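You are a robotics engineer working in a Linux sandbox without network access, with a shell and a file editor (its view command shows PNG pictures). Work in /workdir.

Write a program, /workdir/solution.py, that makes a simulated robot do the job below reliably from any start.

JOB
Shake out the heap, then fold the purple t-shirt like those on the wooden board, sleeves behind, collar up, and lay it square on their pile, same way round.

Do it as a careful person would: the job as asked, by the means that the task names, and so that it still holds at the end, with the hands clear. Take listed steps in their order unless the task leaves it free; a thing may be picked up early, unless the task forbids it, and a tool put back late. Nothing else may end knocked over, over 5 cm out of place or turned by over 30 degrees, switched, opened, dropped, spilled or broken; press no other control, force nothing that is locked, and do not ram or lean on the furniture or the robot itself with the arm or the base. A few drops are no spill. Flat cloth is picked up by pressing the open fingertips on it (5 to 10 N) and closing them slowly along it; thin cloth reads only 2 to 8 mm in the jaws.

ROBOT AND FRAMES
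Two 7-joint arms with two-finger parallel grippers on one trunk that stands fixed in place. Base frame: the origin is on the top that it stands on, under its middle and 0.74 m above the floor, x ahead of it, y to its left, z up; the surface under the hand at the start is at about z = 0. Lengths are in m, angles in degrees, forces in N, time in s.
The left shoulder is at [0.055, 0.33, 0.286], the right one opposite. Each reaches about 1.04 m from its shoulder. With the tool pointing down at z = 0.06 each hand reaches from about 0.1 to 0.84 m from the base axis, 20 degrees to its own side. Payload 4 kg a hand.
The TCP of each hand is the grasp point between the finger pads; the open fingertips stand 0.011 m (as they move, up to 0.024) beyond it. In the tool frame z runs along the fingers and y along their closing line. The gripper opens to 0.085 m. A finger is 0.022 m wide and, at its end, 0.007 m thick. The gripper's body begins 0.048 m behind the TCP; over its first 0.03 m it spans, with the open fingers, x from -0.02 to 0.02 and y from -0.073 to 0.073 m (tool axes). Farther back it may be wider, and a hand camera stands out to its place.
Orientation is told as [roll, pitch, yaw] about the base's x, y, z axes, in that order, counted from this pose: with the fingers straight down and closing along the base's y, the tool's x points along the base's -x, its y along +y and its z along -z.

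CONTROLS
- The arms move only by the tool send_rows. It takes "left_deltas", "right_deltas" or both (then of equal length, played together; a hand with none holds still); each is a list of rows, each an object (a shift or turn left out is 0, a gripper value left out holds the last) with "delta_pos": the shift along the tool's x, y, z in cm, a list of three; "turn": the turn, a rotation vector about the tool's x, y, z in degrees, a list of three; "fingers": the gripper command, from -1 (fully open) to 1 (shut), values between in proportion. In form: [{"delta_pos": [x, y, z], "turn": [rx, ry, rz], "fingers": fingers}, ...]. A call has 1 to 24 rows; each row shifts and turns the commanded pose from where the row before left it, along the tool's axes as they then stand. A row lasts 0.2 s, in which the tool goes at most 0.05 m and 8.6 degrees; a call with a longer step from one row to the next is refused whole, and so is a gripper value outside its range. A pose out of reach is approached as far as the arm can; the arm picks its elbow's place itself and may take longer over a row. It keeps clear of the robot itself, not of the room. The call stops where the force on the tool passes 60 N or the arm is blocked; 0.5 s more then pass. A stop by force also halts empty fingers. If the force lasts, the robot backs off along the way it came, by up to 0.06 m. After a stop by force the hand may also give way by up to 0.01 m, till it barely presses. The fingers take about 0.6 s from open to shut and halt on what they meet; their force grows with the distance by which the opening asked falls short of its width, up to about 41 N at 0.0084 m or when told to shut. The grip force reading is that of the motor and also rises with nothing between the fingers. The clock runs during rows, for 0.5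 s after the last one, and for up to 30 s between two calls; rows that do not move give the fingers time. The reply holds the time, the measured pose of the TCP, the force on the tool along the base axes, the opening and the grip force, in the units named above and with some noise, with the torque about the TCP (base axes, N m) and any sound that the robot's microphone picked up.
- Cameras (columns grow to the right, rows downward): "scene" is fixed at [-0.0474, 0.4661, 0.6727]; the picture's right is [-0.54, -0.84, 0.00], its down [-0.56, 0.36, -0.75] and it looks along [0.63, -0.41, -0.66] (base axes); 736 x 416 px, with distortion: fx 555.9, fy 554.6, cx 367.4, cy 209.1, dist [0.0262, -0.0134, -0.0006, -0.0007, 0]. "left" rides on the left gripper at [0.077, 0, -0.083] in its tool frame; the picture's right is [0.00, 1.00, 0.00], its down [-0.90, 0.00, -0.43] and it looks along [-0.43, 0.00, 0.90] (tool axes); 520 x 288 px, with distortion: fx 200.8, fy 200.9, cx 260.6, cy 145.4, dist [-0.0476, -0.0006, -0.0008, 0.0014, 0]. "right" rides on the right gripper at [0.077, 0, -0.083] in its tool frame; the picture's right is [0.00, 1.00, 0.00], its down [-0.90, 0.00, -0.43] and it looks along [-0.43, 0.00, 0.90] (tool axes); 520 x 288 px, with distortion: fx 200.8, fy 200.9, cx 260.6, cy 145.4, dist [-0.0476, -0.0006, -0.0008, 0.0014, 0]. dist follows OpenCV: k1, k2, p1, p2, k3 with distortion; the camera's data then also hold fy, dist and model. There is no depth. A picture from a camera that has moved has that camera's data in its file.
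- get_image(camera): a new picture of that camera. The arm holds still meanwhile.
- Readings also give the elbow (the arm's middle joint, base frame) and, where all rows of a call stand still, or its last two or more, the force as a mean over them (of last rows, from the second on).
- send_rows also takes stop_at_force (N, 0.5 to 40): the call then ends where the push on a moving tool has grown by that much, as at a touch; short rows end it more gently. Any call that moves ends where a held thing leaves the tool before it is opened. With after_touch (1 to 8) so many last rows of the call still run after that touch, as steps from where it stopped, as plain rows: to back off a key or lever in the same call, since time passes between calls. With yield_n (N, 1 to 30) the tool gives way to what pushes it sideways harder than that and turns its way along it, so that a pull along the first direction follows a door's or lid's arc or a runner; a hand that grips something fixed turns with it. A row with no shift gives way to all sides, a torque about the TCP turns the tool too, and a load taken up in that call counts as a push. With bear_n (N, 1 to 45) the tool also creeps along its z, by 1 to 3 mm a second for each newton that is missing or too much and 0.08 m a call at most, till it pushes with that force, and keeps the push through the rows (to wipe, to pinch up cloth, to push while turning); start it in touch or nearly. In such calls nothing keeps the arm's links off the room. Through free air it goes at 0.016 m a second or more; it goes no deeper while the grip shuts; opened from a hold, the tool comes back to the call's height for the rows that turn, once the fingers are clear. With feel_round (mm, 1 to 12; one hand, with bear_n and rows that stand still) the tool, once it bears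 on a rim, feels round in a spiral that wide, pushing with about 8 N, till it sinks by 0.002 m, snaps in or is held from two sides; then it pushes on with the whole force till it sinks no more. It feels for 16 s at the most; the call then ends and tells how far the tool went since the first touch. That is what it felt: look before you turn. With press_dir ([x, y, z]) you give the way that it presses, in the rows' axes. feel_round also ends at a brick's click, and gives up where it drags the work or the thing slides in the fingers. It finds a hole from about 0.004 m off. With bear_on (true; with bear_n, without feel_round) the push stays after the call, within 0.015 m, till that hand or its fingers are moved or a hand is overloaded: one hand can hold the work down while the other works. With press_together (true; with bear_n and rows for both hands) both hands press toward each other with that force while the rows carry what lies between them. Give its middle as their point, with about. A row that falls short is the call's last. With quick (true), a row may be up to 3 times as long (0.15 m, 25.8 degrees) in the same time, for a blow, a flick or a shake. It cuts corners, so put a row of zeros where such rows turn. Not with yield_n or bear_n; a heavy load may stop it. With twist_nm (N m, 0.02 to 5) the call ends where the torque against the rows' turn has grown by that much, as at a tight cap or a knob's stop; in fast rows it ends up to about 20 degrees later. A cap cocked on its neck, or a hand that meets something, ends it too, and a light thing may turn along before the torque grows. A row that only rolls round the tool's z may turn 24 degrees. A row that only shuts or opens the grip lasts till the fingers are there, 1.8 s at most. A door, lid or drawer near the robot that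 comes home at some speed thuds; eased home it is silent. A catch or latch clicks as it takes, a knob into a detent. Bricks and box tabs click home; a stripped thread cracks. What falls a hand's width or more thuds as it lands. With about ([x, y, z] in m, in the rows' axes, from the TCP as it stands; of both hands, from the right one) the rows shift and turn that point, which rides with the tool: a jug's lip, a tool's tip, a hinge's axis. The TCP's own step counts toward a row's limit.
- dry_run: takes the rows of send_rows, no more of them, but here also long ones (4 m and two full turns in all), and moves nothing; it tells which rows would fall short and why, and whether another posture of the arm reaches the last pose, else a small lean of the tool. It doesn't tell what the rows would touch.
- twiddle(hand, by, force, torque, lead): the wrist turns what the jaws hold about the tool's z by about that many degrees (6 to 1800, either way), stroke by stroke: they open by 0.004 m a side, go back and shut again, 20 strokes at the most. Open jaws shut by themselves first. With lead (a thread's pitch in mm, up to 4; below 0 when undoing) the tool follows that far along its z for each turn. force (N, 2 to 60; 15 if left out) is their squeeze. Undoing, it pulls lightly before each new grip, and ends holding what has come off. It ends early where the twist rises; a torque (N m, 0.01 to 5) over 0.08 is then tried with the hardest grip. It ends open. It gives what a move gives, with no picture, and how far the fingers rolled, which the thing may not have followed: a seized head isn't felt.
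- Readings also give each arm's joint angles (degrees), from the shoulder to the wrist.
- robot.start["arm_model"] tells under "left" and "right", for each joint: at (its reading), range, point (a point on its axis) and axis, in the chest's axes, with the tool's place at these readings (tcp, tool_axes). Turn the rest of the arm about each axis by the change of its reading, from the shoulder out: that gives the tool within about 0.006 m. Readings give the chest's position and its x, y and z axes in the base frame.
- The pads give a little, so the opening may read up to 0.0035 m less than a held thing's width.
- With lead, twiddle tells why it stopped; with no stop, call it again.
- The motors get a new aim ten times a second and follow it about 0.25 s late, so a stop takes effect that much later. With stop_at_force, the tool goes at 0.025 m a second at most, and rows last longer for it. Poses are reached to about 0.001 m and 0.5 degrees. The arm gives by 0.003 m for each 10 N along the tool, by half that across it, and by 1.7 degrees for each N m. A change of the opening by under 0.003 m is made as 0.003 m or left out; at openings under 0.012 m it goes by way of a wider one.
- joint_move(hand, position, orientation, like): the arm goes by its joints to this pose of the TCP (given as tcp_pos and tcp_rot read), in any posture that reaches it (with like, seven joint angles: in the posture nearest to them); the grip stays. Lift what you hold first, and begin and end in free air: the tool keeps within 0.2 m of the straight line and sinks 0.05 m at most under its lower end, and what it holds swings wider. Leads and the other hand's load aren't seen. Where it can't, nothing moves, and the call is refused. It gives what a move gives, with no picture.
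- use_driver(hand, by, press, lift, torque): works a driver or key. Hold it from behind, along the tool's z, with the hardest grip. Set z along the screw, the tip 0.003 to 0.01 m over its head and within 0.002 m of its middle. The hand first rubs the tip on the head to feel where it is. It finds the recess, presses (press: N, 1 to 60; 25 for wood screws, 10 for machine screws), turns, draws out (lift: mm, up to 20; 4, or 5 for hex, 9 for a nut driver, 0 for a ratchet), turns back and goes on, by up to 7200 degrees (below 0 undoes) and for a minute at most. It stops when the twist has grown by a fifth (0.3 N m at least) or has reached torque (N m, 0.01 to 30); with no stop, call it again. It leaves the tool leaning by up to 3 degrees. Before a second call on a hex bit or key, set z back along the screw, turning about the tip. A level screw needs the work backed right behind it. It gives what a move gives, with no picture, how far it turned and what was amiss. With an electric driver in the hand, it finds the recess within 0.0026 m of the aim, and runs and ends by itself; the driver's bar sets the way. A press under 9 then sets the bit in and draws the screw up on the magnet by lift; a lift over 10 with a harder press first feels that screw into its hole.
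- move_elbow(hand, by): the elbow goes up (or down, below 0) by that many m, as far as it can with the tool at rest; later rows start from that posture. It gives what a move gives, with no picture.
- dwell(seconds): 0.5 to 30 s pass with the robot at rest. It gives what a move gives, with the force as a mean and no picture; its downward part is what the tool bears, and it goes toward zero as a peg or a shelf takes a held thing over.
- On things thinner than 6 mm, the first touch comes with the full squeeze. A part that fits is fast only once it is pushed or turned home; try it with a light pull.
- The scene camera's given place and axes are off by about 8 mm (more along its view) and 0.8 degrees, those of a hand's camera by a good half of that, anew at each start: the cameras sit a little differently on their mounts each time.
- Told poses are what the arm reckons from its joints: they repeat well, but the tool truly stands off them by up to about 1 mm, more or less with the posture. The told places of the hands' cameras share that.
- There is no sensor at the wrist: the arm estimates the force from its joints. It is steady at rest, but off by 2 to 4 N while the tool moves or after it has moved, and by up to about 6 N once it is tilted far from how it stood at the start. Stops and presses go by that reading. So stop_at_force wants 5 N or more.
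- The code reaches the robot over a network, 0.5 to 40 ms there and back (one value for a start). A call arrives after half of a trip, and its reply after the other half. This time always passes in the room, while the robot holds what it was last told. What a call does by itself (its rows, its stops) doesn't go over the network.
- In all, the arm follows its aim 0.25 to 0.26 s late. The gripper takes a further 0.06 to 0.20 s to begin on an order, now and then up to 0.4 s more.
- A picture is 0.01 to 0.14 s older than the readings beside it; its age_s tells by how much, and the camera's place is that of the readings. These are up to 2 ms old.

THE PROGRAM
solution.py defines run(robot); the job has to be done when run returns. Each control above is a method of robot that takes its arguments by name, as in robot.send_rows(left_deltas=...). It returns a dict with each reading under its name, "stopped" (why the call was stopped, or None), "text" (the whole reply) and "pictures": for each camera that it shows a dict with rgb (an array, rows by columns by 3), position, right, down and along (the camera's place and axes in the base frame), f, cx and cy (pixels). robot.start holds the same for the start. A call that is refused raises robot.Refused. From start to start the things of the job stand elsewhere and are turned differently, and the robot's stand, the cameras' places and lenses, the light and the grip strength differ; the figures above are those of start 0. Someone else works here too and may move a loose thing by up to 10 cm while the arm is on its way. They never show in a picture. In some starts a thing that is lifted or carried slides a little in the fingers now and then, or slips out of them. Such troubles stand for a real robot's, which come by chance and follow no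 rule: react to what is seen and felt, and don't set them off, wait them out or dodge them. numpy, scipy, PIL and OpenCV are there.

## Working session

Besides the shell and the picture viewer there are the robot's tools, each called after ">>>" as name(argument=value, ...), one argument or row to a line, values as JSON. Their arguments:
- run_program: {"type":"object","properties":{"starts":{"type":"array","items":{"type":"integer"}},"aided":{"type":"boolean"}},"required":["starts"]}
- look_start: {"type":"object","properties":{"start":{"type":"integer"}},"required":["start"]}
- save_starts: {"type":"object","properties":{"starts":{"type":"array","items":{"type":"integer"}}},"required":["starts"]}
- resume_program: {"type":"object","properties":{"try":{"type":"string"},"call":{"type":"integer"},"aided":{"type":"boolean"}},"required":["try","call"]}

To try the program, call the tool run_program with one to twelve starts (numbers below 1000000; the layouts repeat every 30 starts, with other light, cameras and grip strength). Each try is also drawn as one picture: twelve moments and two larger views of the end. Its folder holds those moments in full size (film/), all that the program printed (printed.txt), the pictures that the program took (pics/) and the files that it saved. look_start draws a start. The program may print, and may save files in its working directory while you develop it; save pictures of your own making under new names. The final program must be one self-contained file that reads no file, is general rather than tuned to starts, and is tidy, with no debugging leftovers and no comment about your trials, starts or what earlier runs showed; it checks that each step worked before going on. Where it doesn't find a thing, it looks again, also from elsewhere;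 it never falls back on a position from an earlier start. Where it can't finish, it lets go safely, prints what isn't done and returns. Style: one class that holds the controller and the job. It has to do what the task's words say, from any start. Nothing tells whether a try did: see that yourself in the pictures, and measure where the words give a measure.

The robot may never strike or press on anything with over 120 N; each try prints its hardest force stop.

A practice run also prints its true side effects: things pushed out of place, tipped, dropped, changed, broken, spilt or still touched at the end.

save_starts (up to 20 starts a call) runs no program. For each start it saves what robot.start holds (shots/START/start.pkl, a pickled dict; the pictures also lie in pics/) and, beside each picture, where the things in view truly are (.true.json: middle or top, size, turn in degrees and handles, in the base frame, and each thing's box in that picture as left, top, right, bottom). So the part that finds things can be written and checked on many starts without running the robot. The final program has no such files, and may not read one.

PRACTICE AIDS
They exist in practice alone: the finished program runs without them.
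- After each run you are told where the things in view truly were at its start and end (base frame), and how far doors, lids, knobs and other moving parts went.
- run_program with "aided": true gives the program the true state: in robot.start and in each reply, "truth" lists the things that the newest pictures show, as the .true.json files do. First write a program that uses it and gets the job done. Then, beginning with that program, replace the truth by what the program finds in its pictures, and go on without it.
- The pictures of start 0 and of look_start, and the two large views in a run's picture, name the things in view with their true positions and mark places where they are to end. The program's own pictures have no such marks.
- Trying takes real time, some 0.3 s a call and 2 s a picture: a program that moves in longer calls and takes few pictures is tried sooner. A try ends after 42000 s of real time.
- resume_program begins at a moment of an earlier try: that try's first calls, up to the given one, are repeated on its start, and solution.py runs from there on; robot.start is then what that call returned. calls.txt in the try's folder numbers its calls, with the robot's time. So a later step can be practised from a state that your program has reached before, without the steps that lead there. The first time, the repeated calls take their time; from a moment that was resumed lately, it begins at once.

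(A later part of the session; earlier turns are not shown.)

```bash
cd /workdir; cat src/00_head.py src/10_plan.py
```

```text
"""Shake out a t-shirt, fold it and lay it on the pile, with two arms that stand in a corner.

Places are in the table's frame: the base frame turned so that x points at the right wall and y at
the left wall. Lengths are in m, angles in degrees. A hand's pose is the place of its shut fingertips
and the rotation matrix of the tool.
"""
from collections import namedtuple
from contextlib import suppress

import cv2
import numpy as np
from scipy import linalg, ndimage
from scipy.spatial import KDTree
from scipy.spatial.transform import Rotation

HANDS = ("left", "right")
OTHER = {"left": "right", "right": "left"}
X, Y, UP = np.eye(3)
TOOL_AT_REST = np.diag([-1.0, 1.0, -1.0])
ROW_TIME, MAX_ROWS, FULL_OPENING, TIP = 0.2, 24, 0.085, 0.024
CAMERA_PLACE = np.array([0.077, 0.0, -0.083 - TIP])
CAMERA_ALONG, CAMERA_UP = np.array([-0.43, 0.0, 0.90]), np.array([0.90, 0.0, 0.43])
# Balls (place in the tool frame, radius) that cover the fingers, the gripper and its cameras.
HAND_BALLS = np.array([
    [0, 0, -0.005, 0.018], [0, 0.04, -0.055, 0.026], [0, -0.04, -0.055, 0.026],
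    [0, 0, -0.105, 0.042], [0.077, 0, -0.088, 0.024], [0.06, 0.025, -0.155, 0.026],
    [0.06, -0.025, -0.155, 0.026], [0, 0, -0.17, 0.04], [0, 0, -0.24, 0.04]])
# Capsules (two ends, radius) that cover the robot's camera mast.
MAST = np.array([[0, 0, 0, 0, 0, 0.06, 0.05], [0.03, 0.03, 0.1, -0.06, -0.06, 0.1, 0.035],
                 [0, 0, 0.1, -0.118, -0.118, 0.73, 0.025],
                 [-0.118, -0.118, 0.73, -0.118, -0.118, 0.865, 0.025],
                 [-0.11, -0.052, 0.845, -0.066, -0.096, 0.85, 0.045]])
SHELF_DEPTH, SHELF_HEIGHT, PINBOARD_DEPTH = 0.20, 0.865, 0.015
MARGIN, FREE_KNOTS, JOINT_SPEED = 0.03, 12, 55.0
# Nearer than this to the ends of its joints' ranges, an arm swings its elbow by itself.
JOINT_ROOM = np.array([26, 16, 26, 16, 26, 16, 28])
CELL = 0.002
WOOD = np.array([1.26, 1.0, 0.68])
THINNEST, THICKEST, PILE_TOP = 0.0008, 0.02, 0.047
# The folded shirt's size; the open shirt's length, and how far below the collar its print is.
FOLDED_LENGTH, FOLDED_WIDTH, SHIRT_LENGTH, PRINT_DEPTH = 0.362, 0.284, 0.65, 0.255
# The last fold's way over the pile: the offset from its end (toward the collar, to the left, up),
# the turn and the slope of the held edge, and the two tolerances.
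PILE_LAY = [((0.012, -0.04, 0.475), -3, -1.5, 0.008, 60), ((0.012, -0.145, 0.37), -6, -1.5, 0.003, 55),
            ((0.012, -0.27, 0.245), -6, -1.5, 0.002, 55), ((0.006, -0.16, 0.18), -2.5, -1, 0.002, 45),
            ((0.002, -0.06, 0.1), 0, 0, 0.002, 30), ((0, 0, 0.02), 0, 0, 0.0015, 20)]
# The job is begun anew so many times at most, and not after this time.
ROUNDS, PATIENCE = 20, 1300
# For the hands that look: the camera's place, and the azimuth of the picture's top.
WHOLE_VIEW = {"left": (np.array([0.15, 0.32, 0.55]), -5), "right": (np.array([0.3, 0.08, 0.55]), 95)}
END_VIEW, HEM_VIEW = {"left": (np.array([0.14, 0.29, 0.45]), -5)}, {"left": (np.array([0.13, 0.15, 0.5]), 43)}
# Where an empty hand is out of the other's way, and the azimuth of its camera there.
ASIDE = {"left": ((-0.35, 0, 0.45), 0), "right": ((0.02, -0.38, 0.45), 220)}
# The corners of the table's working space (up to the walls) and of its side with the pile.
WORK_SIDE, PILE_SIDE = ((-0.3, -0.2), (0.9, 0.9)), ((-0.45, -0.95), (0.35, -0.03))

# Where a hand's shut fingertips are to go and how the tool is to stand, with the tolerances of the
# place, of the closing line's azimuth (spin) and slope (tilt), and of the fingers' direction (lean).
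# hang is the length of the cloth below the hand; the way to a free goal is the planner's choice.
# beyond is how far an edge that both hands hold straight reaches past this one.
Goal = namedtuple("Goal", "p R shift spin tilt lean hang free beyond",
                  defaults=(0.001, 2.0, 1.0, 2.0, 0.0, False, 0.0))
# A thing seen from above: the places of its cells, its outline (anticlockwise, a point each CELL),
# which points of the outline are in plain sight, and the cells of paler colours and of dark creases.
Shape = namedtuple("Shape", "cells line plain marks creases")
# A folded shirt: its middle, the way to its collar, its length, its width and its outline.
Packet = namedtuple("Packet", "middle up length width line", defaults=(None,))


class Setback(Exception):
    """A step did not work; the job goes on from what is seen next."""


class Miss(Setback):
    """A step did not begin; nothing has changed, so it can be tried again."""


def unit(v):
    v = np.asarray(v, float)
    return v / np.maximum(np.linalg.norm(v, axis=-1, keepdims=True), 1e-12)


def toward(azimuth, elevation=0.0):
    a, e = np.radians([azimuth, elevation])
    return np.array([np.cos(a) * np.cos(e), np.sin(a) * np.cos(e), np.sin(e)])


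def azimuth(v):
    return float(np.degrees(np.arctan2(v[1], v[0])))


def at(p, z):
    """The place over p at the height z."""
    return np.array([p[0], p[1], z], float)


def turn(vector):
    """The rotation matrices of rotation vectors in degrees."""
    v = np.asarray(vector, float)
    return Rotation.from_rotvec(v.reshape(-1, 3), degrees=True).as_matrix().reshape(v.shape + (3,))


def turn_of(R):
    """The rotation vectors in degrees of rotation matrices."""
    w = np.stack([R[..., 2, 1] - R[..., 1, 2], R[..., 0, 2] - R[..., 2, 0],
                  R[..., 1, 0] - R[..., 0, 1]], -1) / 2
    cosine = (R[..., 0, 0] + R[..., 1, 1] + R[..., 2, 2] - 1) / 2
    return unit(w) * np.degrees(np.arctan2(np.linalg.norm(w, axis=-1), cosine))[..., None]


def frame(z, x):
    """The rotation with this z axis and its x axis as near to x as may be."""
    z = unit(z)
    x = unit(x - z * np.dot(x, z))
    return np.stack([x, np.cross(z, x), z], 1)


def down(camera_side, lean=0.0, lean_to=0.0):
    """The tool pointing down, its camera toward an azimuth, the fingers leant toward another."""
    return turn(lean * toward(lean_to - 90)) @ frame(-UP, toward(camera_side))


def looking(place, target, picture_up):
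    """The pose that sets a hand's camera at a place and aims it at a target."""
    place = np.asarray(place, float)
    R = frame(target - place, picture_up) @ frame(CAMERA_ALONG, CAMERA_UP).T
    return place - R @ CAMERA_PLACE, R


def tip_setback(opening):
    """How far the fingertips draw back along the tool as they open."""
    return 0.057 * (1 - np.sqrt(1 - ((opening / 2 - 0.0062) / 0.057) ** 2))


def below(values, limit):
    return np.maximum(limit - values, 0)


def crowding(gaps, comfort):
    """The fault of gaps: slight below the comfortable width, grave below the margin."""
    return below(gaps, MARGIN) / 0.007 + below(gaps, comfort) / 0.08


def project(picture, points):
    """The pixels of points; those that the camera cannot see land far outside the picture."""
    d = np.asarray(points, float) - picture["position"]
    depth = d @ picture["along"]
    x, y = (d @ picture[k] / np.maximum(depth, 1e-3) for k in ("right", "down"))
    k1, k2, p1, p2, k3 = picture["dist"]
    r2 = x * x + y * y
    gain = 1 + r2 * (k1 + r2 * (k2 + r2 * k3))
    u = picture["f"] * (x * gain + 2 * p1 * x * y + p2 * (r2 + 2 * x * x)) + picture["cx"]
    v = picture["fy"] * (y * gain + p1 * (r2 + 2 * y * y) + 2 * p2 * x * y) + picture["cy"]
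    widest = 1.6 * (picture["cx"] ** 2 + picture["cy"] ** 2) / picture["f"] ** 2
    return np.where(((depth < 0.01) | (r2 > widest))[..., None], -1e4, np.stack([u, v], -1))


def rays(picture, pixels):
    pixels = np.asarray(pixels, float)
    K = np.array([[picture["f"], 0, picture["cx"]], [0, picture["fy"], picture["cy"]], [0, 0, 1]])
    n = cv2.undistortPoints(pixels.reshape(-1, 1, 2), K, np.array(picture["dist"], float))
    n = n.reshape(pixels.shape)
    return unit(n[..., :1] * picture["right"] + n[..., 1:] * picture["down"] + picture["along"])


def on_level(picture, pixels, z):
    """Where the rays of pixels meet the level plane at the height z."""
    d = rays(picture, pixels)
    return picture["position"] + d * ((z - picture["position"][2]) / d[..., 2])[..., None]


def sample(picture, values, points):
    """Per-pixel values as seen at a 2D array of points; NaN outside the picture."""
    uv = project(picture, points).astype(np.float32)
    return cv2.remap(values.astype(np.float32), uv[..., 0], uv[..., 1], cv2.INTER_LINEAR,
                     borderValue=(np.nan,) * 4)


def purple(picture):
    r, g, b = cv2.split(cv2.GaussianBlur(picture["rgb"].astype(np.float32), (0, 0), 0.8) + 4)
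    return (b > 1.1 * g) & (b > 0.885 * r) & (r > 1.04 * g) & (b > 22)


def pink(picture):
    r, g, b = cv2.split(cv2.GaussianBlur(picture["rgb"].astype(np.float32), (0, 0), 0.8) + 4)
    return (r > 1.25 * g) & (b > 0.855 * g) & (b < 0.885 * r) & (g > 60)


def resampled(line, step):
    arc = np.r_[0, np.cumsum(np.linalg.norm(np.diff(line, axis=0), axis=1))]
    return np.stack([np.interp(np.arange(0, arc[-1], step), arc, column) for column in line.T], 1)


def subdivided(path, parts):
    """A path without its first point, each of its steps cut in parts."""
    return np.linspace(path[:-1], path[1:], parts + 1, axis=1)[:, 1:].reshape(-1, path.shape[1])


def later(tracks, count):
    """Tracks without their first knots."""
    return [{key: values[count:] for key, values in track.items()} for track in tracks]


def disc(radius):
    return cv2.getStructuringElement(cv2.MORPH_ELLIPSE, (2 * int(radius / CELL) + 1,) * 2)


def left_of(v):
    return np.cross(UP, v)


class ShirtFolder:
    """The controller of both arms and the job."""

    def __init__(self, robot):
        self.robot = robot
        self.reading = robot.start
        self.random = np.random.default_rng(0)
        self.to_table, self.gains = np.eye(3), dict.fromkeys(HANDS, 1.0)
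        self.mount_errors = {hand: self.mount_error(hand) for hand in HANDS}
        self.free = {hand: self.free_pixels(hand) for hand in HANDS}
        self.to_table, self.walls = self.find_corner()
        self.gains = {hand: self.white_balance(hand) for hand in HANDS}
        self.arms = {hand: self.arm_model(hand) for hand in HANDS}
        self.aim = {hand: self.pose(hand) for hand in HANDS}
        self.floor = 0.17
        self.route = None
        self.holders, self.stopped = set(), set()
        self.tip_side, self.by_end = None, False
        self.deeper = 0.0
        self.complaints = []

    # ---------------------------------------------------------------- kinematics

    def arm_model(self, hand):
        start = self.robot.start
        model = start["arm_model"][hand]
        axes = np.array(start["chest axes"]) @ self.to_table.T
        origin = self.to_table @ start["chest position"]
        axis = unit(model["axis"] @ axes)
        tool = np.array(model["tool_axes"]) @ axes
        return dict(at=np.array(model["at"]), range=np.array(model["range"]), axis=axis,
                    cross=np.array([np.cross(np.eye(3), a) for a in axis]),
                    point=model["point"] @ axes + origin, tool=frame(tool[2], tool[0]),
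                    tip=model["tcp"] @ axes + origin + TIP * tool[2])

    def forward(self, hand, q):
        """For n postures: the fingertips, the tool's axes, the joints' points and the Jacobian."""
        arm, n = self.arms[hand], len(q)
        angle = np.radians(q - arm["at"])[:, :, None, None]
        K = arm["cross"]
        turns = np.eye(3) + np.sin(angle) * K + (1 - np.cos(angle)) * (K @ K)
        R, shift = np.tile(np.eye(3), (n, 1, 1)), np.zeros((n, 3))
        points, axes = np.empty((2, n, 7, 3))
        for i in range(7):
            points[:, i], axes[:, i] = R @ arm["point"][i] + shift, R @ arm["axis"][i]
            R = R @ turns[:, i]
            shift = points[:, i] - R @ arm["point"][i]
        tip = R @ arm["tip"] + shift
        return tip, R @ arm["tool"], points, np.dstack([np.cross(axes, tip[:, None] - points), axes])

    def follow(self, hand, q, p, R, turning, steps):
        """Postures near q that come close to poses; turning weighs the rotation against the place."""
        limits = self.arms[hand]["range"]
        weight = np.repeat([1.0, turning], 3)
        for _ in range(steps):
            tip, tool, _, J = self.forward(hand, q)
            error = np.hstack([p - tip, np.radians(turn_of(R @ tool.transpose(0, 2, 1)))]) * weight
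            J = J * weight
            gram = J.transpose(0, 2, 1) @ J + 2e-4 * np.eye(6)
            dq = np.degrees(J @ np.linalg.solve(gram, error[..., None]))[..., 0]
            q = q + dq * np.minimum(1, 30 / (np.abs(dq).max(1, keepdims=True) + 1e-9))
            q = np.clip(q, limits[:, 0] + 3, limits[:, 1] - 3)
        return q

    @staticmethod
    def ball_gaps(a, b):
        """The gap from each ball (place, radius) of a to the nearest one of b, in n scenes."""
        square = ((a[..., :3] ** 2).sum(-1)[:, :, None] + (b[..., :3] ** 2).sum(-1)[:, None]
                  - 2 * a[..., :3] @ b[..., :3].transpose(0, 2, 1))
        return (np.sqrt(np.abs(square)) - b[:, None, :, 3]).min(2) - a[..., 3]

    @staticmethod
    def post_gaps(balls):
        """The gaps of balls to the camera mast between the arms."""
        start, run = MAST[:, :3], MAST[:, 3:6] - MAST[:, :3]
        offset = balls[:, :, None, :3] - start
        share = np.clip((offset * run).sum(-1) / (run * run).sum(-1), 0, 1)
        gaps = np.linalg.norm(offset - share[..., None] * run, axis=-1) - MAST[:, 6]
        return gaps.min(2) - balls[..., 3]

    def arm_terms(self, hand, q, track):
        """For n postures and their goals: weighted faults, the flaw (over 1: unfit), the balls that
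        cover the arm, and the joint motion that only swings the elbow."""
        tip, tool, points, J = self.forward(hand, q)
        shoulder, elbow, wrist = points[:, 1], points[:, 3], points[:, 5]
        centres = [shoulder * [1, 1, k] for k in (0.2, 0.45, 0.72)]
        centres += [shoulder + (elbow - shoulder) * k for k in (0, 0.2, 0.4, 0.6, 0.8)]
        centres += [elbow + J[:, 3, 3:] * k for k in (-0.02, 0.02)]
        centres += [elbow + (wrist - elbow) * k for k in (0.25, 0.5, 0.75, 1)]
        gripper = tip[:, None] + (HAND_BALLS[:, :3] - TIP * UP) @ tool.transpose(0, 2, 1)
        radii = np.r_[[0.05] * 3, 0.06, [0.05] * 4, [0.06] * 2, [0.045] * 4, HAND_BALLS[:, 3]]
        balls = np.dstack([np.hstack([np.stack(centres, 1), gripper]), np.tile(radii, (len(q), 1))])
        x, y, z, r = np.moveaxis(balls[:, 4:], 2, 0)
        shelf = np.hypot(below(x, self.walls[0] - SHELF_DEPTH), below(z, SHELF_HEIGHT))
        pinboard = PINBOARD_DEPTH * np.clip(z / 0.1 - 1, 0, 1)
        gaps = np.hstack([np.minimum(shelf, self.walls[0] - x - pinboard) - r, self.walls[1] - y - r,
                          self.post_gaps(balls[:, 4:]), np.delete(z - r, 10, 1) + 0.015,
                          self.ball_gaps(balls[:, 13:], balls[:, :7]) - 0.01])
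        limits = self.arms[hand]["range"]
        ends = np.minimum(q - limits[:, 0], limits[:, 1] - q)
        swing = np.stack([(-1) ** i * np.linalg.det(np.delete(J, i, 1)) for i in range(7)], 1)
        sines, cosines = np.sin(np.radians(q)), np.cos(np.radians(q))
        faults = np.hstack([
            (tip - track["p"]) * track["p_weight"],
            ((tool - track["R"])[:, :, 1:] * track["R_weight"]).reshape(-1, 6),
            crowding(gaps, 0.07), below(ends, JOINT_ROOM) / 3 + below(ends, 40) / 25,
            q[:, 2:3] / 75 + (q[:, 2:3] / 105) ** 5, q[:, 4:5] / 75, below(q[:, 5:6], 25) / 30,
            below(z - r, track["floor"] - 0.04) / 0.01,
            below(-tool[:, 2, 2:], -0.1) * (track["hang"] > 0) / 0.08,
            below(np.hypot(sines[:, [1, 5, 1]], np.c_[cosines[:, [2, 4]], sines[:, 5]]), 0.65) / 0.06,
            below(q[:, 3:4], 38) / 4])
        flaw = np.maximum(np.abs(faults[:, :9]).max(1) / 3.5,
                          below(np.minimum(gaps.min(1), ends.min(1) / 500), MARGIN) / (MARGIN - 0.006))
        return faults, flaw, balls, unit(swing)

    def pair_terms(self, left, right, tracks):
        """Weighted faults of the arms' balls against each other and the cloth, and the flaw."""
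        gaps = self.ball_gaps(left[:, 4:], right[:, 4:])
        columns = np.hstack([self.ball_gaps(left[:, 8:], right[:, :4]),
                             self.ball_gaps(right[:, 8:], left[:, :4])])
        gaps = np.hstack([gaps, columns])
        hangs, beyond = ([track[key] for track in tracks] for key in ("hang", "beyond"))
        a = np.where(hangs[0] > 0, left[:, 14, :3], right[:, 14, :3])
        b = np.where(hangs[1] > 0, right[:, 14, :3], a)
        edge, hang = unit(b - a), np.maximum(*hangs)
        a, b = a - edge * beyond[0], b + edge * beyond[1]
        cloth = np.stack([a + (b - a) * across - UP * (0.1 + below(0.1, hang) * depth)
                          for across in (0, 0.25, 0.5, 0.75, 1) for depth in (0.05, 0.35, 0.7, 1)], 1)
        cloth = np.dstack([cloth[..., :2], np.maximum(cloth[..., 2], 0), cloth[..., 0] * 0 + 0.04])
        brush = np.minimum(self.ball_gaps(cloth, np.hstack([left[:, :14], right[:, :14]])),
                           self.post_gaps(cloth))
        stretch = (np.linalg.norm(left[:, 14, :3] - right[:, 14, :3], axis=1, keepdims=True)
                   - np.linalg.norm(tracks[0]["p"] - tracks[1]["p"], axis=1, keepdims=True))
        square = np.stack([UP / 0.05 + 0 * edge] + [unit(arm[:, i, :3] - arm[:, j, :3]) / 0.2
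                          for arm in (left, right) for i, j in ((15, 16), (14, 17))], 1)
        faults = np.hstack([crowding(gaps - 0.01, 0.11), below(brush, 0.02) * (hang > 0) / 0.015,
                            np.maximum(stretch / 0.002, -stretch / 0.015) * (np.minimum(*hangs) > 0),
                            (square @ edge[..., None])[..., 0] * (beyond[0] > 0)])
        return faults, below(gaps.min(1), MARGIN) / (MARGIN - 0.006)

    # ---------------------------------------------------------------- planning

    def tracks(self, stages):
        """Each hand's goals spread over knots, and the number of knots in each stage.

        A hand without a goal in a stage goes where it must to make room for the other; a hand that
        holds cloth takes the nearer of the two rolls that give its goal's closing line.
        """
        lasts = {hand: Goal(*self.aim[hand], None) for hand in HANDS}
        knots, counts = {hand: [] for hand in HANDS}, []
        for stage in stages:
            count = max(FREE_KNOTS if goal.free else int(np.linalg.norm(goal.p - lasts[h].p) / 0.045) + 1
                        for h, goal in stage.items())
            counts.append(count)
            for hand in HANDS:
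                last, goal = lasts[hand], stage.get(hand)
                if goal is None:
                    goal = Goal(last.p, last.R, 1e3, 1e6, 1e6, 1e6, free=True)
                if goal.hang and goal.R[:, 0] @ last.R[:, 0] < 0:
                    goal = goal._replace(R=goal.R * [-1, -1, 1])
                before = goal if last.shift is None or goal.free else last
                ends = [np.r_[np.ones(3) * g.shift, np.radians([g.spin, g.spin, g.tilt] + [g.lean] * 3)]
                        for g in (before, goal)]
                rotation = Rotation.from_matrix(goal.R @ last.R.T).as_rotvec(degrees=True)
                for share in np.arange(1, count + 1) / count:
                    between = goal.free and (share < 1 or hand not in stage)
                    weight = (not between) / (ends[0] + (ends[1] - ends[0]) * share)
                    height = self.aim[hand][0][2] + 0.04 * len(knots[hand])
                    knots[hand].append(dict(
                        p=last.p + (goal.p - last.p) * share, R=turn(rotation * share) @ last.R,
                        p_weight=weight[:3], R_weight=weight[3:].reshape(2, 3).T, hang=[goal.hang],
                        beyond=[goal.beyond],
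                        floor=[min(self.floor, height) * between], free=[goal.free],
                        slack=[min(goal.spin, goal.lean, goal.tilt), goal.spin, goal.lean]))
                lasts[hand] = goal
        return [{key: np.array([knot[key] for knot in knots[hand]]) for key in knots[hand][0]}
                for hand in HANDS], counts

    def guesses(self, hand, track, counts, may_flip, n=48):
        """n rough joint paths along a track, and for each whether the tool is rolled half a turn."""
        rnd, q = self.random, np.tile(self.joints(hand), (n, 1))
        flip = np.where(may_flip & (rnd.random(n) < 0.5), -1, 1)
        roll = np.stack([flip, flip, np.ones(n)], 1)[:, None]
        noise = rnd.normal(0, 1, (n, 3)) * rnd.random((n, 1))
        path = []
        for end, count in zip(np.cumsum(counts), counts):
            tilt, spin, lean = np.minimum(track["slack"][end - 1], 50)
            offset = turn(noise * [(tilt + lean) / 2, (tilt + lean) / 2, spin])
            if not track["p_weight"][end - 1].any():
                path += [q] * count
            elif track["free"][end - 1, 0]:
                seeds = q + rnd.normal(0, 1, (n, 7)) * rnd.uniform(0, 70, (n, 1))
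                seeds[::2, [2, 4]] *= 0.25
                goal = self.follow(hand, seeds, track["p"][end - 1],
                                   offset @ track["R"][end - 1] * roll, 0.3, 16)
                bow = rnd.normal(0, 1, (n, 7)) * rnd.uniform(0, 20, (n, 1))
                path += [q + (goal - q) * s + bow * np.sin(np.pi * s)
                         for s in np.arange(1, count + 1) / count]
            else:
                for k in range(end - count, end):
                    q = self.follow(hand, q, track["p"][k], offset @ track["R"][k] * roll,
                                    0.3 / (1 + tilt / 8), 2)
                    path.append(q)
            q = path[-1]
        return np.stack(path, 1), roll

    def path_terms(self, Q, tracks):
        """For n paths (n, knots, 14): the faults and flaws at each knot, and the elbows' swings."""
        n, count = Q.shape[:2]
        tracks = [{k: np.concatenate([v] * n) for k, v in track.items()} for track in tracks]
        q = Q.reshape(-1, 2, 7)
        faults, flaws, balls, swings = zip(*[self.arm_terms(hand, q[:, i], tracks[i])
                                             for i, hand in enumerate(HANDS)])
        pair, flaw = self.pair_terms(*balls, tracks)
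        return (np.hstack([*faults, pair]).reshape(n, count, -1),
                np.max([*flaws, flaw], 0).reshape(n, count), np.stack(swings, 1).reshape(n, count, 2, 7))

    def refine(self, Q, tracks, slip=12.0):
        """Bend a path till it meets its goals, keeps clear, and needs no swing of the elbows.

        Rows only steer the tool, and the arm follows them with the least joint motion; so only a
        path without such swings is the one that the arm takes. Gives the path, its cost and flaw.
        """
        count, now = len(Q), np.hstack([self.joints(hand) for hand in HANDS])
        steps = np.eye(count) - np.eye(count, k=-1)
        smooth = steps.T @ steps / 14 ** 2 + np.diff(steps, axis=0).T @ np.diff(steps, axis=0) / 12 ** 2
        smooth = np.kron(smooth, np.diag(np.tile([1, 1, 1, 1, 0.8, 0.8, 0.5], 2)))
        nudges = np.vstack([np.zeros(14), 0.02 * np.eye(14)])[:, None]
        knot, arm = np.arange(count)[:, None], np.arange(2)

        def measure(Q, faults, swings, slip):
            step = (steps @ (Q - now)).reshape(count, 2, 7)
            mean = (swings + np.vstack([swings[:1], swings[:-1]])) / 2
            drift, offset = (mean * step).sum(2), (Q - now).ravel()
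            cost = (faults ** 2).sum() + (drift ** 2).sum() / slip ** 2 + offset @ smooth @ offset
            return cost, step, mean, drift

        for _ in range(40):
            slip = max(0.2, slip * 0.7)
            faults, _, swings = self.path_terms(Q + nudges, tracks)
            cost, step, mean, drift = measure(Q, faults[0], swings[0], slip)
            J = (faults[1:] - faults[0]).transpose(1, 0, 2) / 0.02
            bend = (swings[1:] - swings[0]) / 0.02
            D = np.zeros((count, 2, count, 2, 7))
            for lag, sign in ((1, -1), (0, 1)):
                there = np.maximum(knot[:, 0] - lag, 0)
                part = np.einsum("ajkai,kai->kaj", bend.reshape(2, 7, count, 2, 7)[:, :, there], step)
                D[knot, arm, there[:, None], arm] += part / 2 + sign * mean * (knot >= lag)[..., None]
            D = D.reshape(2 * count, -1) / slip
            H = smooth + D.T @ D + linalg.block_diag(*(J @ J.transpose(0, 2, 1)))
            g = (smooth @ (Q - now).ravel() + D.T @ drift.ravel() / slip
                 + (J @ faults[0][..., None]).ravel())
            bands = np.array([np.pad(np.diagonal(H, -k), (0, k)) for k in range(min(42, len(H)))])
            trials = []
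            for damping in (0.002, 0.02, 0.2, 2, 20):
                damped = np.vstack([bands[0] + damping, bands[1:]])
                trials.append(Q - linalg.solveh_banded(damped, g, lower=True).reshape(Q.shape))
            faults, flaws, swings = self.path_terms(np.array(trials), tracks)
            results = [measure(t, f, s, slip) for t, f, s in zip(trials, faults, swings)]
            best = int(np.argmin([result[0] for result in results]))
            Q, gain = trials[best], 1 - results[best][0] / cost
            if slip == 0.2 and gain < 0.012:
                break
        return Q, results[best][0], self.rehearse(Q, tracks)

    def rehearse(self, Q, tracks):
        """The worst flaw on the paths that the arms take if their tools follow Q."""
        taken = []
        for hand, path in zip(HANDS, np.hsplit(Q, 2)):
            q = self.joints(hand)[None]
            poses = self.forward(hand, subdivided(np.vstack([q, path]), 3))
            taken.append([q := self.follow(hand, q, p, R, 0.3, 2) for p, R in zip(*poses[:2])])
        taken = np.dstack(taken)[:, 0]
        tracks = [{key: np.repeat(values, 3, 0) for key, values in track.items()} for track in tracks]
        for track in tracks:
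            for key in ("p_weight", "R_weight"):
                track[key][np.arange(len(taken)) % 3 < 2] = 0
        return max(self.path_terms(taken[None], tracks)[1][0, 2:].max(), np.abs(taken[2::3] - Q).max() / 12)

    def plan(self, stages, flips=(), attempts=14):
        """Set the route: a joint path of both arms through stages (goals for one hand or both).

        The hands among flips may stand rolled by half a turn against their goals.
        """
        tracks, counts = self.tracks(stages)
        choices = []
        for hand, track in zip(HANDS, tracks):
            Q, roll = self.guesses(hand, track, counts, hand in flips)
            many = {k: np.concatenate([v] * len(Q)) for k, v in track.items()}
            many["R"] = (track["R"] * roll[:, None]).reshape(-1, 3, 3)
            faults, _, balls, _ = self.arm_terms(hand, Q.reshape(-1, 7), many)
            faults, balls = faults.reshape(len(Q), -1), balls.reshape(len(Q), len(Q[0]), -1, 4)
            moves = np.diff(Q, axis=1, prepend=np.tile(self.joints(hand), (len(Q), 1, 1)))
            cost = 4 * np.log1p(faults ** 2 / 4).sum(1) + (moves ** 2).sum((1, 2)) / 14 ** 2
            choices.append([(cost[i], Q[i], {**track, "R": track["R"] * roll[i]}, balls[i])
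                            for i in np.argsort(cost)[:attempts]])
        pairs = [(a, b) for a in choices[0] for b in choices[1]]
        costs = [a[0] + b[0] + 4 * np.log1p(self.pair_terms(a[3], b[3], tracks)[0] ** 2 / 4).sum()
                 for a, b in pairs]
        costs, results = np.reshape(costs, (attempts, attempts)), []
        while len(results) < attempts:
            i, j = np.unravel_index(costs.argmin(), costs.shape)
            a, b = choices[0][i], choices[1][j]
            Q, cost, flaw = self.refine(np.hstack([a[1], b[1]]), [a[2], b[2]])
            twisted = np.clip(np.abs(Q[-1, [2, 9]]).max() / 150, 0.6, 0.9)
            results.append((max(flaw, twisted), cost, Q, [a[2], b[2]]))
            costs[i] *= 2
            costs[:, j] *= 2
            flaw, cost, Q, tracks = min(results, key=lambda result: result[:2])
            if flaw < 0.6 + 0.022 * len(results):
                break
        if flaw > 1:
            raise Miss("there is no room for a move")
        self.route = Q, tracks, counts
```

```bash
cd /workdir && cat src/20_move.py src/30_see.py
```

```text
    # ---------------------------------------------------------------- motion

    def joints(self, hand):
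        return np.array(self.reading[hand + "_joint angles"], float)

    def pose(self, hand):
        R = Rotation.from_euler("xyz", self.reading[hand + "_tcp_rot"], degrees=True).as_matrix()
        R = self.to_table @ R @ TOOL_AT_REST
        return self.to_table @ self.reading[hand + "_tcp_pos"] + TIP * R[:, 2], R

    def holds(self, hand, least=THINNEST):
        return least < self.reading[hand + "_grip_width"] < THICKEST

    def send(self, rows, openings=None, **options):
        """Send one pose a row for each hand, with openings (one, or one a row). True if all ran."""
        for first in range(0, len(next(iter(rows.values()))), MAX_ROWS):
            deltas = {}
            for hand, poses in rows.items():
                deltas[hand + "_deltas"] = chunk = []
                for i, (p, R) in list(enumerate(poses))[first:first + MAX_ROWS]:
                    p0, R0 = self.aim[hand]
                    shift = p - p0 - TIP * (R - R0)[:, 2]
                    chunk.append({"delta_pos": (100 * R0.T @ shift).tolist(),
                                  "turn": turn_of(R0.T @ R).tolist()})
                    if openings and hand in openings:
                        opening = np.broadcast_to(openings[hand], len(poses))[i]
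                        chunk[-1]["fingers"] = float(np.clip(1 - 2 * opening / FULL_OPENING, -1, 1))
                    self.aim[hand] = p, R
            try:
                self.reading = self.robot.send_rows(**deltas, **options)
            except self.robot.Refused as refusal:
                self.reading = {**self.reading, "stopped": str(refusal)}
            if self.reading["stopped"] or "out of reach" in self.reading["text"]:
                self.aim.update({hand: self.pose(hand) for hand in rows})
                self.stopped |= set(rows)
                return False
        return True

    def settle(self, hand):
        """Tell a hand in free air its pose anew: after a stop, what it aims at is only roughly known."""
        p, R = (self.to_table.T @ part for part in self.aim[hand])
        angles = Rotation.from_matrix(R @ TOOL_AT_REST).as_euler("xyz", degrees=True)
        with suppress(self.robot.Refused):
            self.reading = self.robot.joint_move(hand=hand, position=(p - TIP * R[:, 2]).tolist(),
                                                 orientation=angles.tolist(), like=self.joints(hand).tolist())
            self.stopped.discard(hand)

    def check(self, all_ran):
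        if not all_ran:
            raise Setback("a move was cut short: %s" % (self.reading["stopped"] or "out of reach"))
        if not all(self.holds(hand) for hand in self.holders):
            raise Setback("the shirt has slipped")

    def move(self, poses, speed=0.22, spin=40.0, ease=0.0, least=0.0, openings=None):
        """Take hands through poses in step; ease is the time to get up to speed, least each leg's."""
        knots = {h: [self.aim[h]] + list(path) for h, path in poses.items()}
        legs = {h: [(b[0] - a[0], turn_of(b[1] @ a[1].T)) for a, b in zip(path, path[1:])]
                for h, path in knots.items()}
        lasts = np.max([[max(np.linalg.norm(d) / speed, np.linalg.norm(w) / spin, 1e-4)
                         for d, w in path] for path in legs.values()], 0)
        lasts = np.maximum(lasts, least)
        times = np.r_[0, np.cumsum(lasts)]
        pace = np.convolve(np.ones(int(np.ceil(times[-1] / ROW_TIME))),
                           np.ones(1 + int(round(ease / ROW_TIME))))
        rows = {h: [] for h in poses}
        for time in np.cumsum(pace) / pace.sum() * times[-1]:
            k = min(np.searchsorted(times, time) - 1, len(lasts) - 1)
            share = (time - times[k]) / lasts[k]
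            for h in poses:
                (p, R), (d, w) = knots[h][k], legs[h][k]
                rows[h].append((p + d * share, turn(w * share) @ R))
        self.check(self.send(rows, openings, **({"quick": True} if speed > 0.225 or spin > 42 else {})))

    def play(self, stages=None, speed=0.35, spin=80.0, ease=0.2, openings=None):
        """Run the next stages of the route (or all), mending it where the arms have strayed."""
        Q, tracks, counts = self.route
        left = sum(counts[:stages])
        while left:
            now = np.hstack([self.joints(hand) for hand in HANDS])
            if self.rehearse(Q, tracks) > 0.9:
                Q, _, flaw = self.refine(Q, tracks, 3.0)
                if flaw > 1.15:
                    raise (Setback if self.holders else Miss)("the arms have strayed from their way")
            dense = np.vstack([now, subdivided(np.vstack([now, Q[:left]]), 2)])
            poses = {hand: self.forward(hand, q)[:2] for hand, q in zip(HANDS, np.hsplit(dense, 2))}
            lasts = [np.abs(np.diff(dense, axis=0)).max(1) / JOINT_SPEED]
            for P, R in poses.values():
                lasts += [np.linalg.norm(np.diff(P, axis=0), axis=1) / speed,
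                          np.linalg.norm(turn_of(R[1:] @ R[:-1].transpose(0, 2, 1)), axis=1) / spin]
            lasts = np.max(lasts, 0)
            calls = np.ceil(lasts.sum() / (MAX_ROWS * ROW_TIME - ease - 0.7))
            count = np.abs(lasts.cumsum()[1::2] - lasts.sum() / calls).argmin() + 1
            self.move({hand: list(zip(P, R))[1:2 * count + 1] for hand, (P, R) in poses.items()},
                      speed, spin, ease, lasts[:2 * count], openings)
            Q, tracks, left = Q[count:], later(tracks, count), left - count
        self.route = Q, tracks, counts[stages:]

    def skip(self):
        """Strike the next stage off the route, and give the posture at its end."""
        Q, tracks, (count, *counts) = self.route
        self.route = Q[count:], later(tracks, count), counts
        return Q[count - 1]

    def shake(self, times):
        """Run the next stage of the route quickly to and fro, and at last to its end."""
        now = np.hstack([self.joints(hand) for hand in HANDS])
        path = now + (self.skip() - now) * np.array([0.5, 1, 0.5, 0] * times + [0.4, 0.8, 1])[:, None]
        self.check(self.send({hand: list(zip(*self.forward(hand, q)[:2]))
                              for hand, q in zip(HANDS, np.hsplit(path, 2))}, quick=True))

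    def go(self, *stages, flips=(), **options):
        self.plan(stages, flips)
        self.play(**options)

    def keep(self, hand):
        """The goal of a hand that holds cloth about where it is."""
        return Goal(*self.aim[hand], 0.02, 30, 30, 30, self.aim[hand][0][2])

    def feel(self, hand, opening):
        """Lower the open fingertips till they touch, and give the place under the cloth there."""
        p, R = self.aim[hand]
        self.send({hand: [(at(p, z), R) for z in np.linspace(p[2], -0.005, 9)[1:]]}, stop_at_force=7)
        return self.pose(hand)[0] - R[:, 2] * tip_setback(opening) - 0.004 * UP

    def pinch(self, places, opening):
        """Press the open fingertips of hands down on places, and shut them slowly along the cloth."""
        widths = opening * np.array([1, 1, 1, 1, 1, 0.75, 0.5, 0.25, 0, 0, 0])
        rises = np.r_[0.018, 0.01, np.zeros(9)]
        poses = {}
        for hand, place in places.items():
            R = self.aim[hand][1]
            R = frame(np.cross(R[:, 0], at(R[:, 1], 0)), np.cross(at(R[:, 1], 0), R[:, 2]))
            lowest = place + (0.001 + 0.009 * abs(R[2, 0])) * UP
            poses[hand] = [(lowest + rise * UP + R[:, 2] * tip_setback(w), R @ turn(0.7 * (i % 2) * UP))
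                           for i, (rise, w) in enumerate(zip(rises, np.r_[opening, widths[:-1]]))]
        self.send(poses, {hand: widths for hand in places})

    def let_go(self, hands, opening=0.03):
        self.holders -= set(hands)
        self.send({hand: [(self.aim[hand][0] + 2e-4 * (i % 2) * UP, self.aim[hand][1]) for i in range(3)]
                   for hand in hands}, {hand: opening for hand in hands})

    def draw_back(self, hands, way=0 * UP):
        """Let go, slide the fingers out from under the cloth and lift them."""
        self.let_go(hands, 0.025)
        with suppress(Setback):
            self.move({hand: [(self.aim[hand][0] + way + rise * UP, self.aim[hand][1])
                              for rise in (0.005, 0.07)] for hand in hands}, 0.15)

    # ---------------------------------------------------------------- vision

    def mount_error(self, hand):
        """How far a hand's camera sits off its told place, from where it sees the open fingers."""
        picture, (tip, R) = self.robot.start["pictures"][hand], self.pose(hand)
        shade = np.log(cv2.GaussianBlur(picture["rgb"].max(2).astype(np.float32), (0, 0), 1) + 10)

        def rim(grown):
            half, end = 0.011 + grown, -0.013 + grown
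            points = [(x, 0.0436, z) for x in (-half, half) for z in np.linspace(-0.046, -0.017, 8)]
            points += [(x, 0.0436, end) for x in np.linspace(-0.006, 0.006, 8)]
            points += [(0.011, y, end) for y in np.linspace(0.0445, 0.049, 4)]
            return tip + np.vstack([points, np.multiply(points, [1, -1, 1])]) @ R.T

        axes, error = np.array([picture[k] for k in ("right", "down", "along")]), np.zeros(3)
        for step, n in ((0.002, 9), (0.0004, 5)):
            trials = error + step * np.mgrid[-n:n + 1, -n:n + 1, -n:n + 1].reshape(3, -1).T
            outside, inside = (sample(picture, shade, rim(grown) - (trials @ axes)[:, None])
                               for grown in (0.0012, -0.0012))
            error = trials[np.nansum(np.clip(outside - inside, -0.3, 0.3), 1).argmax()]
        return error

    def free_pixels(self, hand):
        """The pixels of a hand's camera that the open fingers do not cover."""
        picture, (tip, R) = self.picture(hand, self.robot.start), self.pose(hand)
        ways = rays(picture, np.dstack(np.indices(picture["rgb"].shape[:2])[::-1])) @ R
        origin, free = (picture["position"] - tip) @ R, True
        for x in np.linspace(-0.012, 0.02, 9):
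            _, y, z = np.moveaxis(origin + ways * (x - origin[0]) / np.minimum(ways[..., :1], -1e-3), 2, 0)
            finger = (z < -0.011 - 5 * below(0.012, x)) & (abs(y) > 0.041) & (abs(y) < 0.049 - 0.3 * z)
            free &= ~finger & (z > -0.07)
        return free

    def picture(self, hand, reply=None):
        """A picture of a hand's camera, with the camera's true place and its axes in the table's frame."""
        picture = (reply or self.robot.get_image(camera=hand))["pictures"][hand]
        axes = {k: self.to_table @ picture[k] for k in ("right", "down", "along")}
        position = self.to_table @ picture["position"] + self.mount_errors[hand] @ list(axes.values())
        return dict(picture, **axes, position=position, hand=hand, rgb=picture["rgb"] * self.gains[hand])

    def find_corner(self):
        """The table's frame and the walls, from where the wood's colour ends in two lines."""
        pictures = [self.picture(hand, self.robot.start) for hand in HANDS]
        warmth = []
        for picture in pictures:
            rgb = cv2.GaussianBlur(picture["rgb"].astype(np.float32), (0, 0), 1) + 2
            hidden = ndimage.binary_dilation(purple(picture) | (rgb.max(2) < 55), iterations=4)
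            warmth.append(np.where(hidden, np.nan, np.log(rgb[..., 0] / rgb[..., 2])))
        across, along = np.arange(0.25, 0.9, 0.002), np.arange(-0.35, 0.9, 0.006)
        found = []
        for angle in np.arange(33.0, 58.0):
            axes, edges = turn(angle * UP), []
            for normal, side in (axes[:2], axes[1::-1]):
                points = across[:, None, None] * normal + along[:, None] * side
                maps = [sample(p, w, points) for p, w in zip(pictures, warmth)]
                drop = sum(np.clip(np.nan_to_num(m[:-6] - m[6:]), -0.15, 0.15).sum(1) for m in maps)
                edges.append((drop.max(), across[3 + drop.argmax()]))
            found.append((edges[0][0] + edges[1][0], angle, edges[0][1], edges[1][1]))
        _, angle, *walls = max(found)
        return turn(angle * UP), np.array(walls)

    def white_balance(self, hand):
        """The gains that take a camera's colour cast away, from how it sees the table's wood."""
        picture = self.picture(hand, self.robot.start)
        x, y = np.meshgrid(*(np.linspace(0, wall - 0.02, 80) for wall in self.walls))
        bare = self.free[hand] & ~ndimage.binary_dilation(purple(picture), iterations=4)
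        colours = np.where(bare[..., None], picture["rgb"] + 1.0, np.nan)
        wood = sample(picture, colours, np.dstack([x, y, 0 * x]))
        return np.nan_to_num(WOOD / np.nanmedian(wood / wood[..., 1:2], (0, 1)), nan=1.0).clip(0.75, 1.3)

    def shape(self, pictures, colour=purple, z=0.003, area=WORK_SIDE, slope=(0, 0)):
        """The largest patch of a colour within an area, or None. It is seen as lying in the plane that has
        the height z at the origin and this slope. Where pictures overlap, the nearer camera counts."""
        low, high = area[0], np.minimum(area[1], self.walls)
        x, y = np.meshgrid(np.arange(low[0], high[0], CELL), np.arange(low[1], high[1], CELL))
        places = np.dstack([x, y, z + slope[0] * x + slope[1] * y])
        layers = [np.dstack([colour(p), p["rgb"][..., 1], self.free[p["hand"]]]) for p in pictures]
        votes, green, voters = np.moveaxis(sum(
            np.nan_to_num(sample(p, values * values[..., 2:], places))
            / np.linalg.norm(places - p["position"], axis=2, keepdims=True) ** 8
            for p, values in zip(pictures, layers)), 2, 0)
        coloured, green = ndimage.gaussian_filter(votes / (voters + 1e-6), 1) > 0.5, green / (voters + 1e-6)
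        closed = cv2.morphologyEx(coloured.astype(np.uint8), cv2.MORPH_CLOSE, disc(0.008))
        labels, count = ndimage.label(closed)
        sizes = np.bincount(labels.ravel())[1:]
        if count == 0 or sizes.max() * CELL ** 2 < 0.002:
            return None
        mask = ndimage.binary_fill_holes(labels == sizes.argmax() + 1)
        cells = max(cv2.findContours(mask.astype(np.uint8), cv2.RETR_EXTERNAL, cv2.CHAIN_APPROX_NONE)[0],
                    key=len)[::-1, 0]
        line = ndimage.gaussian_filter1d(places[cells[:, 1], cells[:, 0]], 1.5, axis=0, mode="wrap")
        line = resampled(np.vstack([line, line[:1]]), CELL)
        hidden = ndimage.binary_dilation(voters == 0, iterations=3, border_value=1)
        i, j = np.round((line[:, :2] - low) / CELL).astype(int).T
        pale = ~coloured & ~hidden & (green > np.median(green[mask]))
        shade = np.log(ndimage.gaussian_filter(green, 1.1) + 5)
        dark = cv2.morphologyEx(shade, cv2.MORPH_BLACKHAT, disc(0.01))
        inside = ndimage.binary_erosion(mask, iterations=10)
        bare = inside & ~ndimage.binary_dilation(pale & inside, iterations=8)
        return Shape(places[mask], line, ~hidden[j, i], places[pale & inside], places[bare & (dark > 0.14)])

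    def seen_close(self, hand, place, shape):
        """A place on the shirt, set right by what the hand sees of the outline from just above it."""
        around = place[:2] - 0.15, place[:2] + 0.15
        close = self.shape([self.picture(hand)], z=shape.line[0, 2], area=around)
        near = close and close.line[close.plain & (np.linalg.norm(close.line - place, axis=1) < 0.07)]
        if close and len(near) > 15:
            shifts = 0.0015 * np.mgrid[-13:14, -13:14, 0:1].reshape(3, -1).T
            gaps = np.minimum(KDTree(shape.line).query(near - shifts[:, None])[0], 0.01).mean(1)
            best = (gaps + 0.04 * np.linalg.norm(shifts, axis=1)).argmin()
            if gaps[best] < 0.007:
                return place + shifts[best]
        raise Miss("the shirt is not where it was seen")

    @staticmethod
    def bends(shape, reach):
        """At each point of an outline: how far it turns within reach, and the way out of the shape."""
        n = int(reach / CELL)
        before = unit(shape.line - np.roll(shape.line, n, 0))
        after = unit(np.roll(shape.line, -n, 0) - shape.line)
        angle = np.degrees(np.arctan2(np.cross(before, after)[:, 2], (before * after).sum(1)))
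        return angle, -left_of(unit(before + after))

    def find_hem(self, shape):
        """The corners, each with its way out, of a near straight edge toward the robot that is as
        long as the hem; or None."""
        angle, outward = self.bends(shape, 0.04)
        a, b = ((shape.line @ toward(way) + angle / 4000).argmax() for way in (183, 272))
        edge = np.roll(shape.line, -a, 0)[:(b - a) % len(angle) + 1] - shape.line[a]
        plain = ndimage.minimum_filter1d(shape.plain, 41, mode="wrap")
        if (0.39 < np.linalg.norm(edge[-1]) < 0.51 and np.abs(edge @ left_of(unit(edge[-1]))).max() < 0.065
                and all(35 < angle[i] < 130 and plain[i] for i in (a, b))):
            return [(shape.line[i], outward[i]) for i in (a, b)]
        return None

    @staticmethod
    def edge(shape, p, way):
        """Where a line from p leaves a shape for good."""
        spokes = shape.line - p
        near = np.abs(spokes @ left_of(way)) < 0.012
        if not near.any():
            raise Setback("the shirt does not lie as it was laid")
        return p + way * (spokes[near] @ way).max()

    @staticmethod
    def reaches(line, packet):
        """How far an outline reaches toward each side of a packet: in strips along that side, and in all."""
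        ways = [toward(azimuth(packet.up) + angle) for angle in (0, 180, 90, 270)]
        strips = [(offset, 0.012) for offset in np.linspace(-0.11, 0.11, 12)] + [(0, np.inf)]
        spokes = line - packet.middle
        return np.array([[np.max(spokes @ way, where=abs(spokes @ left_of(way) - offset) < half, initial=0)
                          for offset, half in strips] for way in ways])

    @staticmethod
    def find_print(shape, up):
        """The middle of the print across the shirt's chest and its way up (near to up), or None."""
        if len(shape.marks) * CELL ** 2 < 0.0025:
            return None
        across = np.linalg.eigh(np.cov(shape.marks.T))[1][:, -1]
        return at(shape.marks.mean(0), 0), left_of(across) * np.sign(left_of(across) @ up)

    def find_tip(self, shape, way=None):
        """The end with room for a hand that sticks out most (or farthest one way), and its way out."""
        angle, outward = self.bends(shape, 0.05)
        spokes = shape.line - shape.cells.mean(0)
        score = angle / 4000 + (np.linalg.norm(spokes, axis=1) if way is None else spokes @ way)
        feet = [at(arm["point"][0], 0) for arm in self.arms.values()] + [MAST[0, :3]]
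        room = (KDTree(feet).query(shape.line)[0] > 0.13) & (shape.line[:, :2] < self.walls - 0.05).all(1)
        i = np.where(shape.plain & room, score, -9).argmax()
        return shape.line[i], outward[i]

    @staticmethod
    def measure_packet(shape):
        """The rectangle round a folded shirt; the collar is at the end whose corners are cut off."""
        line = shape.line
        axes = [toward(a) for a in np.arange(0, 90, 0.25)]
        side = min(axes, key=lambda u: np.ptp(line @ u) * np.ptp(line @ left_of(u)))
        up = max(side, left_of(side), key=lambda u: np.ptp(line @ u))
        along, across = line @ up, line @ left_of(up)
        middle = up * (along.max() + along.min()) / 2 + left_of(up) * (across.max() + across.min()) / 2
        if (shape.cells.mean(0) - middle - 0.002 * X) @ up > 0:
            up = -up
        return Packet(at(middle, PILE_TOP), up, np.ptp(along), np.ptp(across), line)
```

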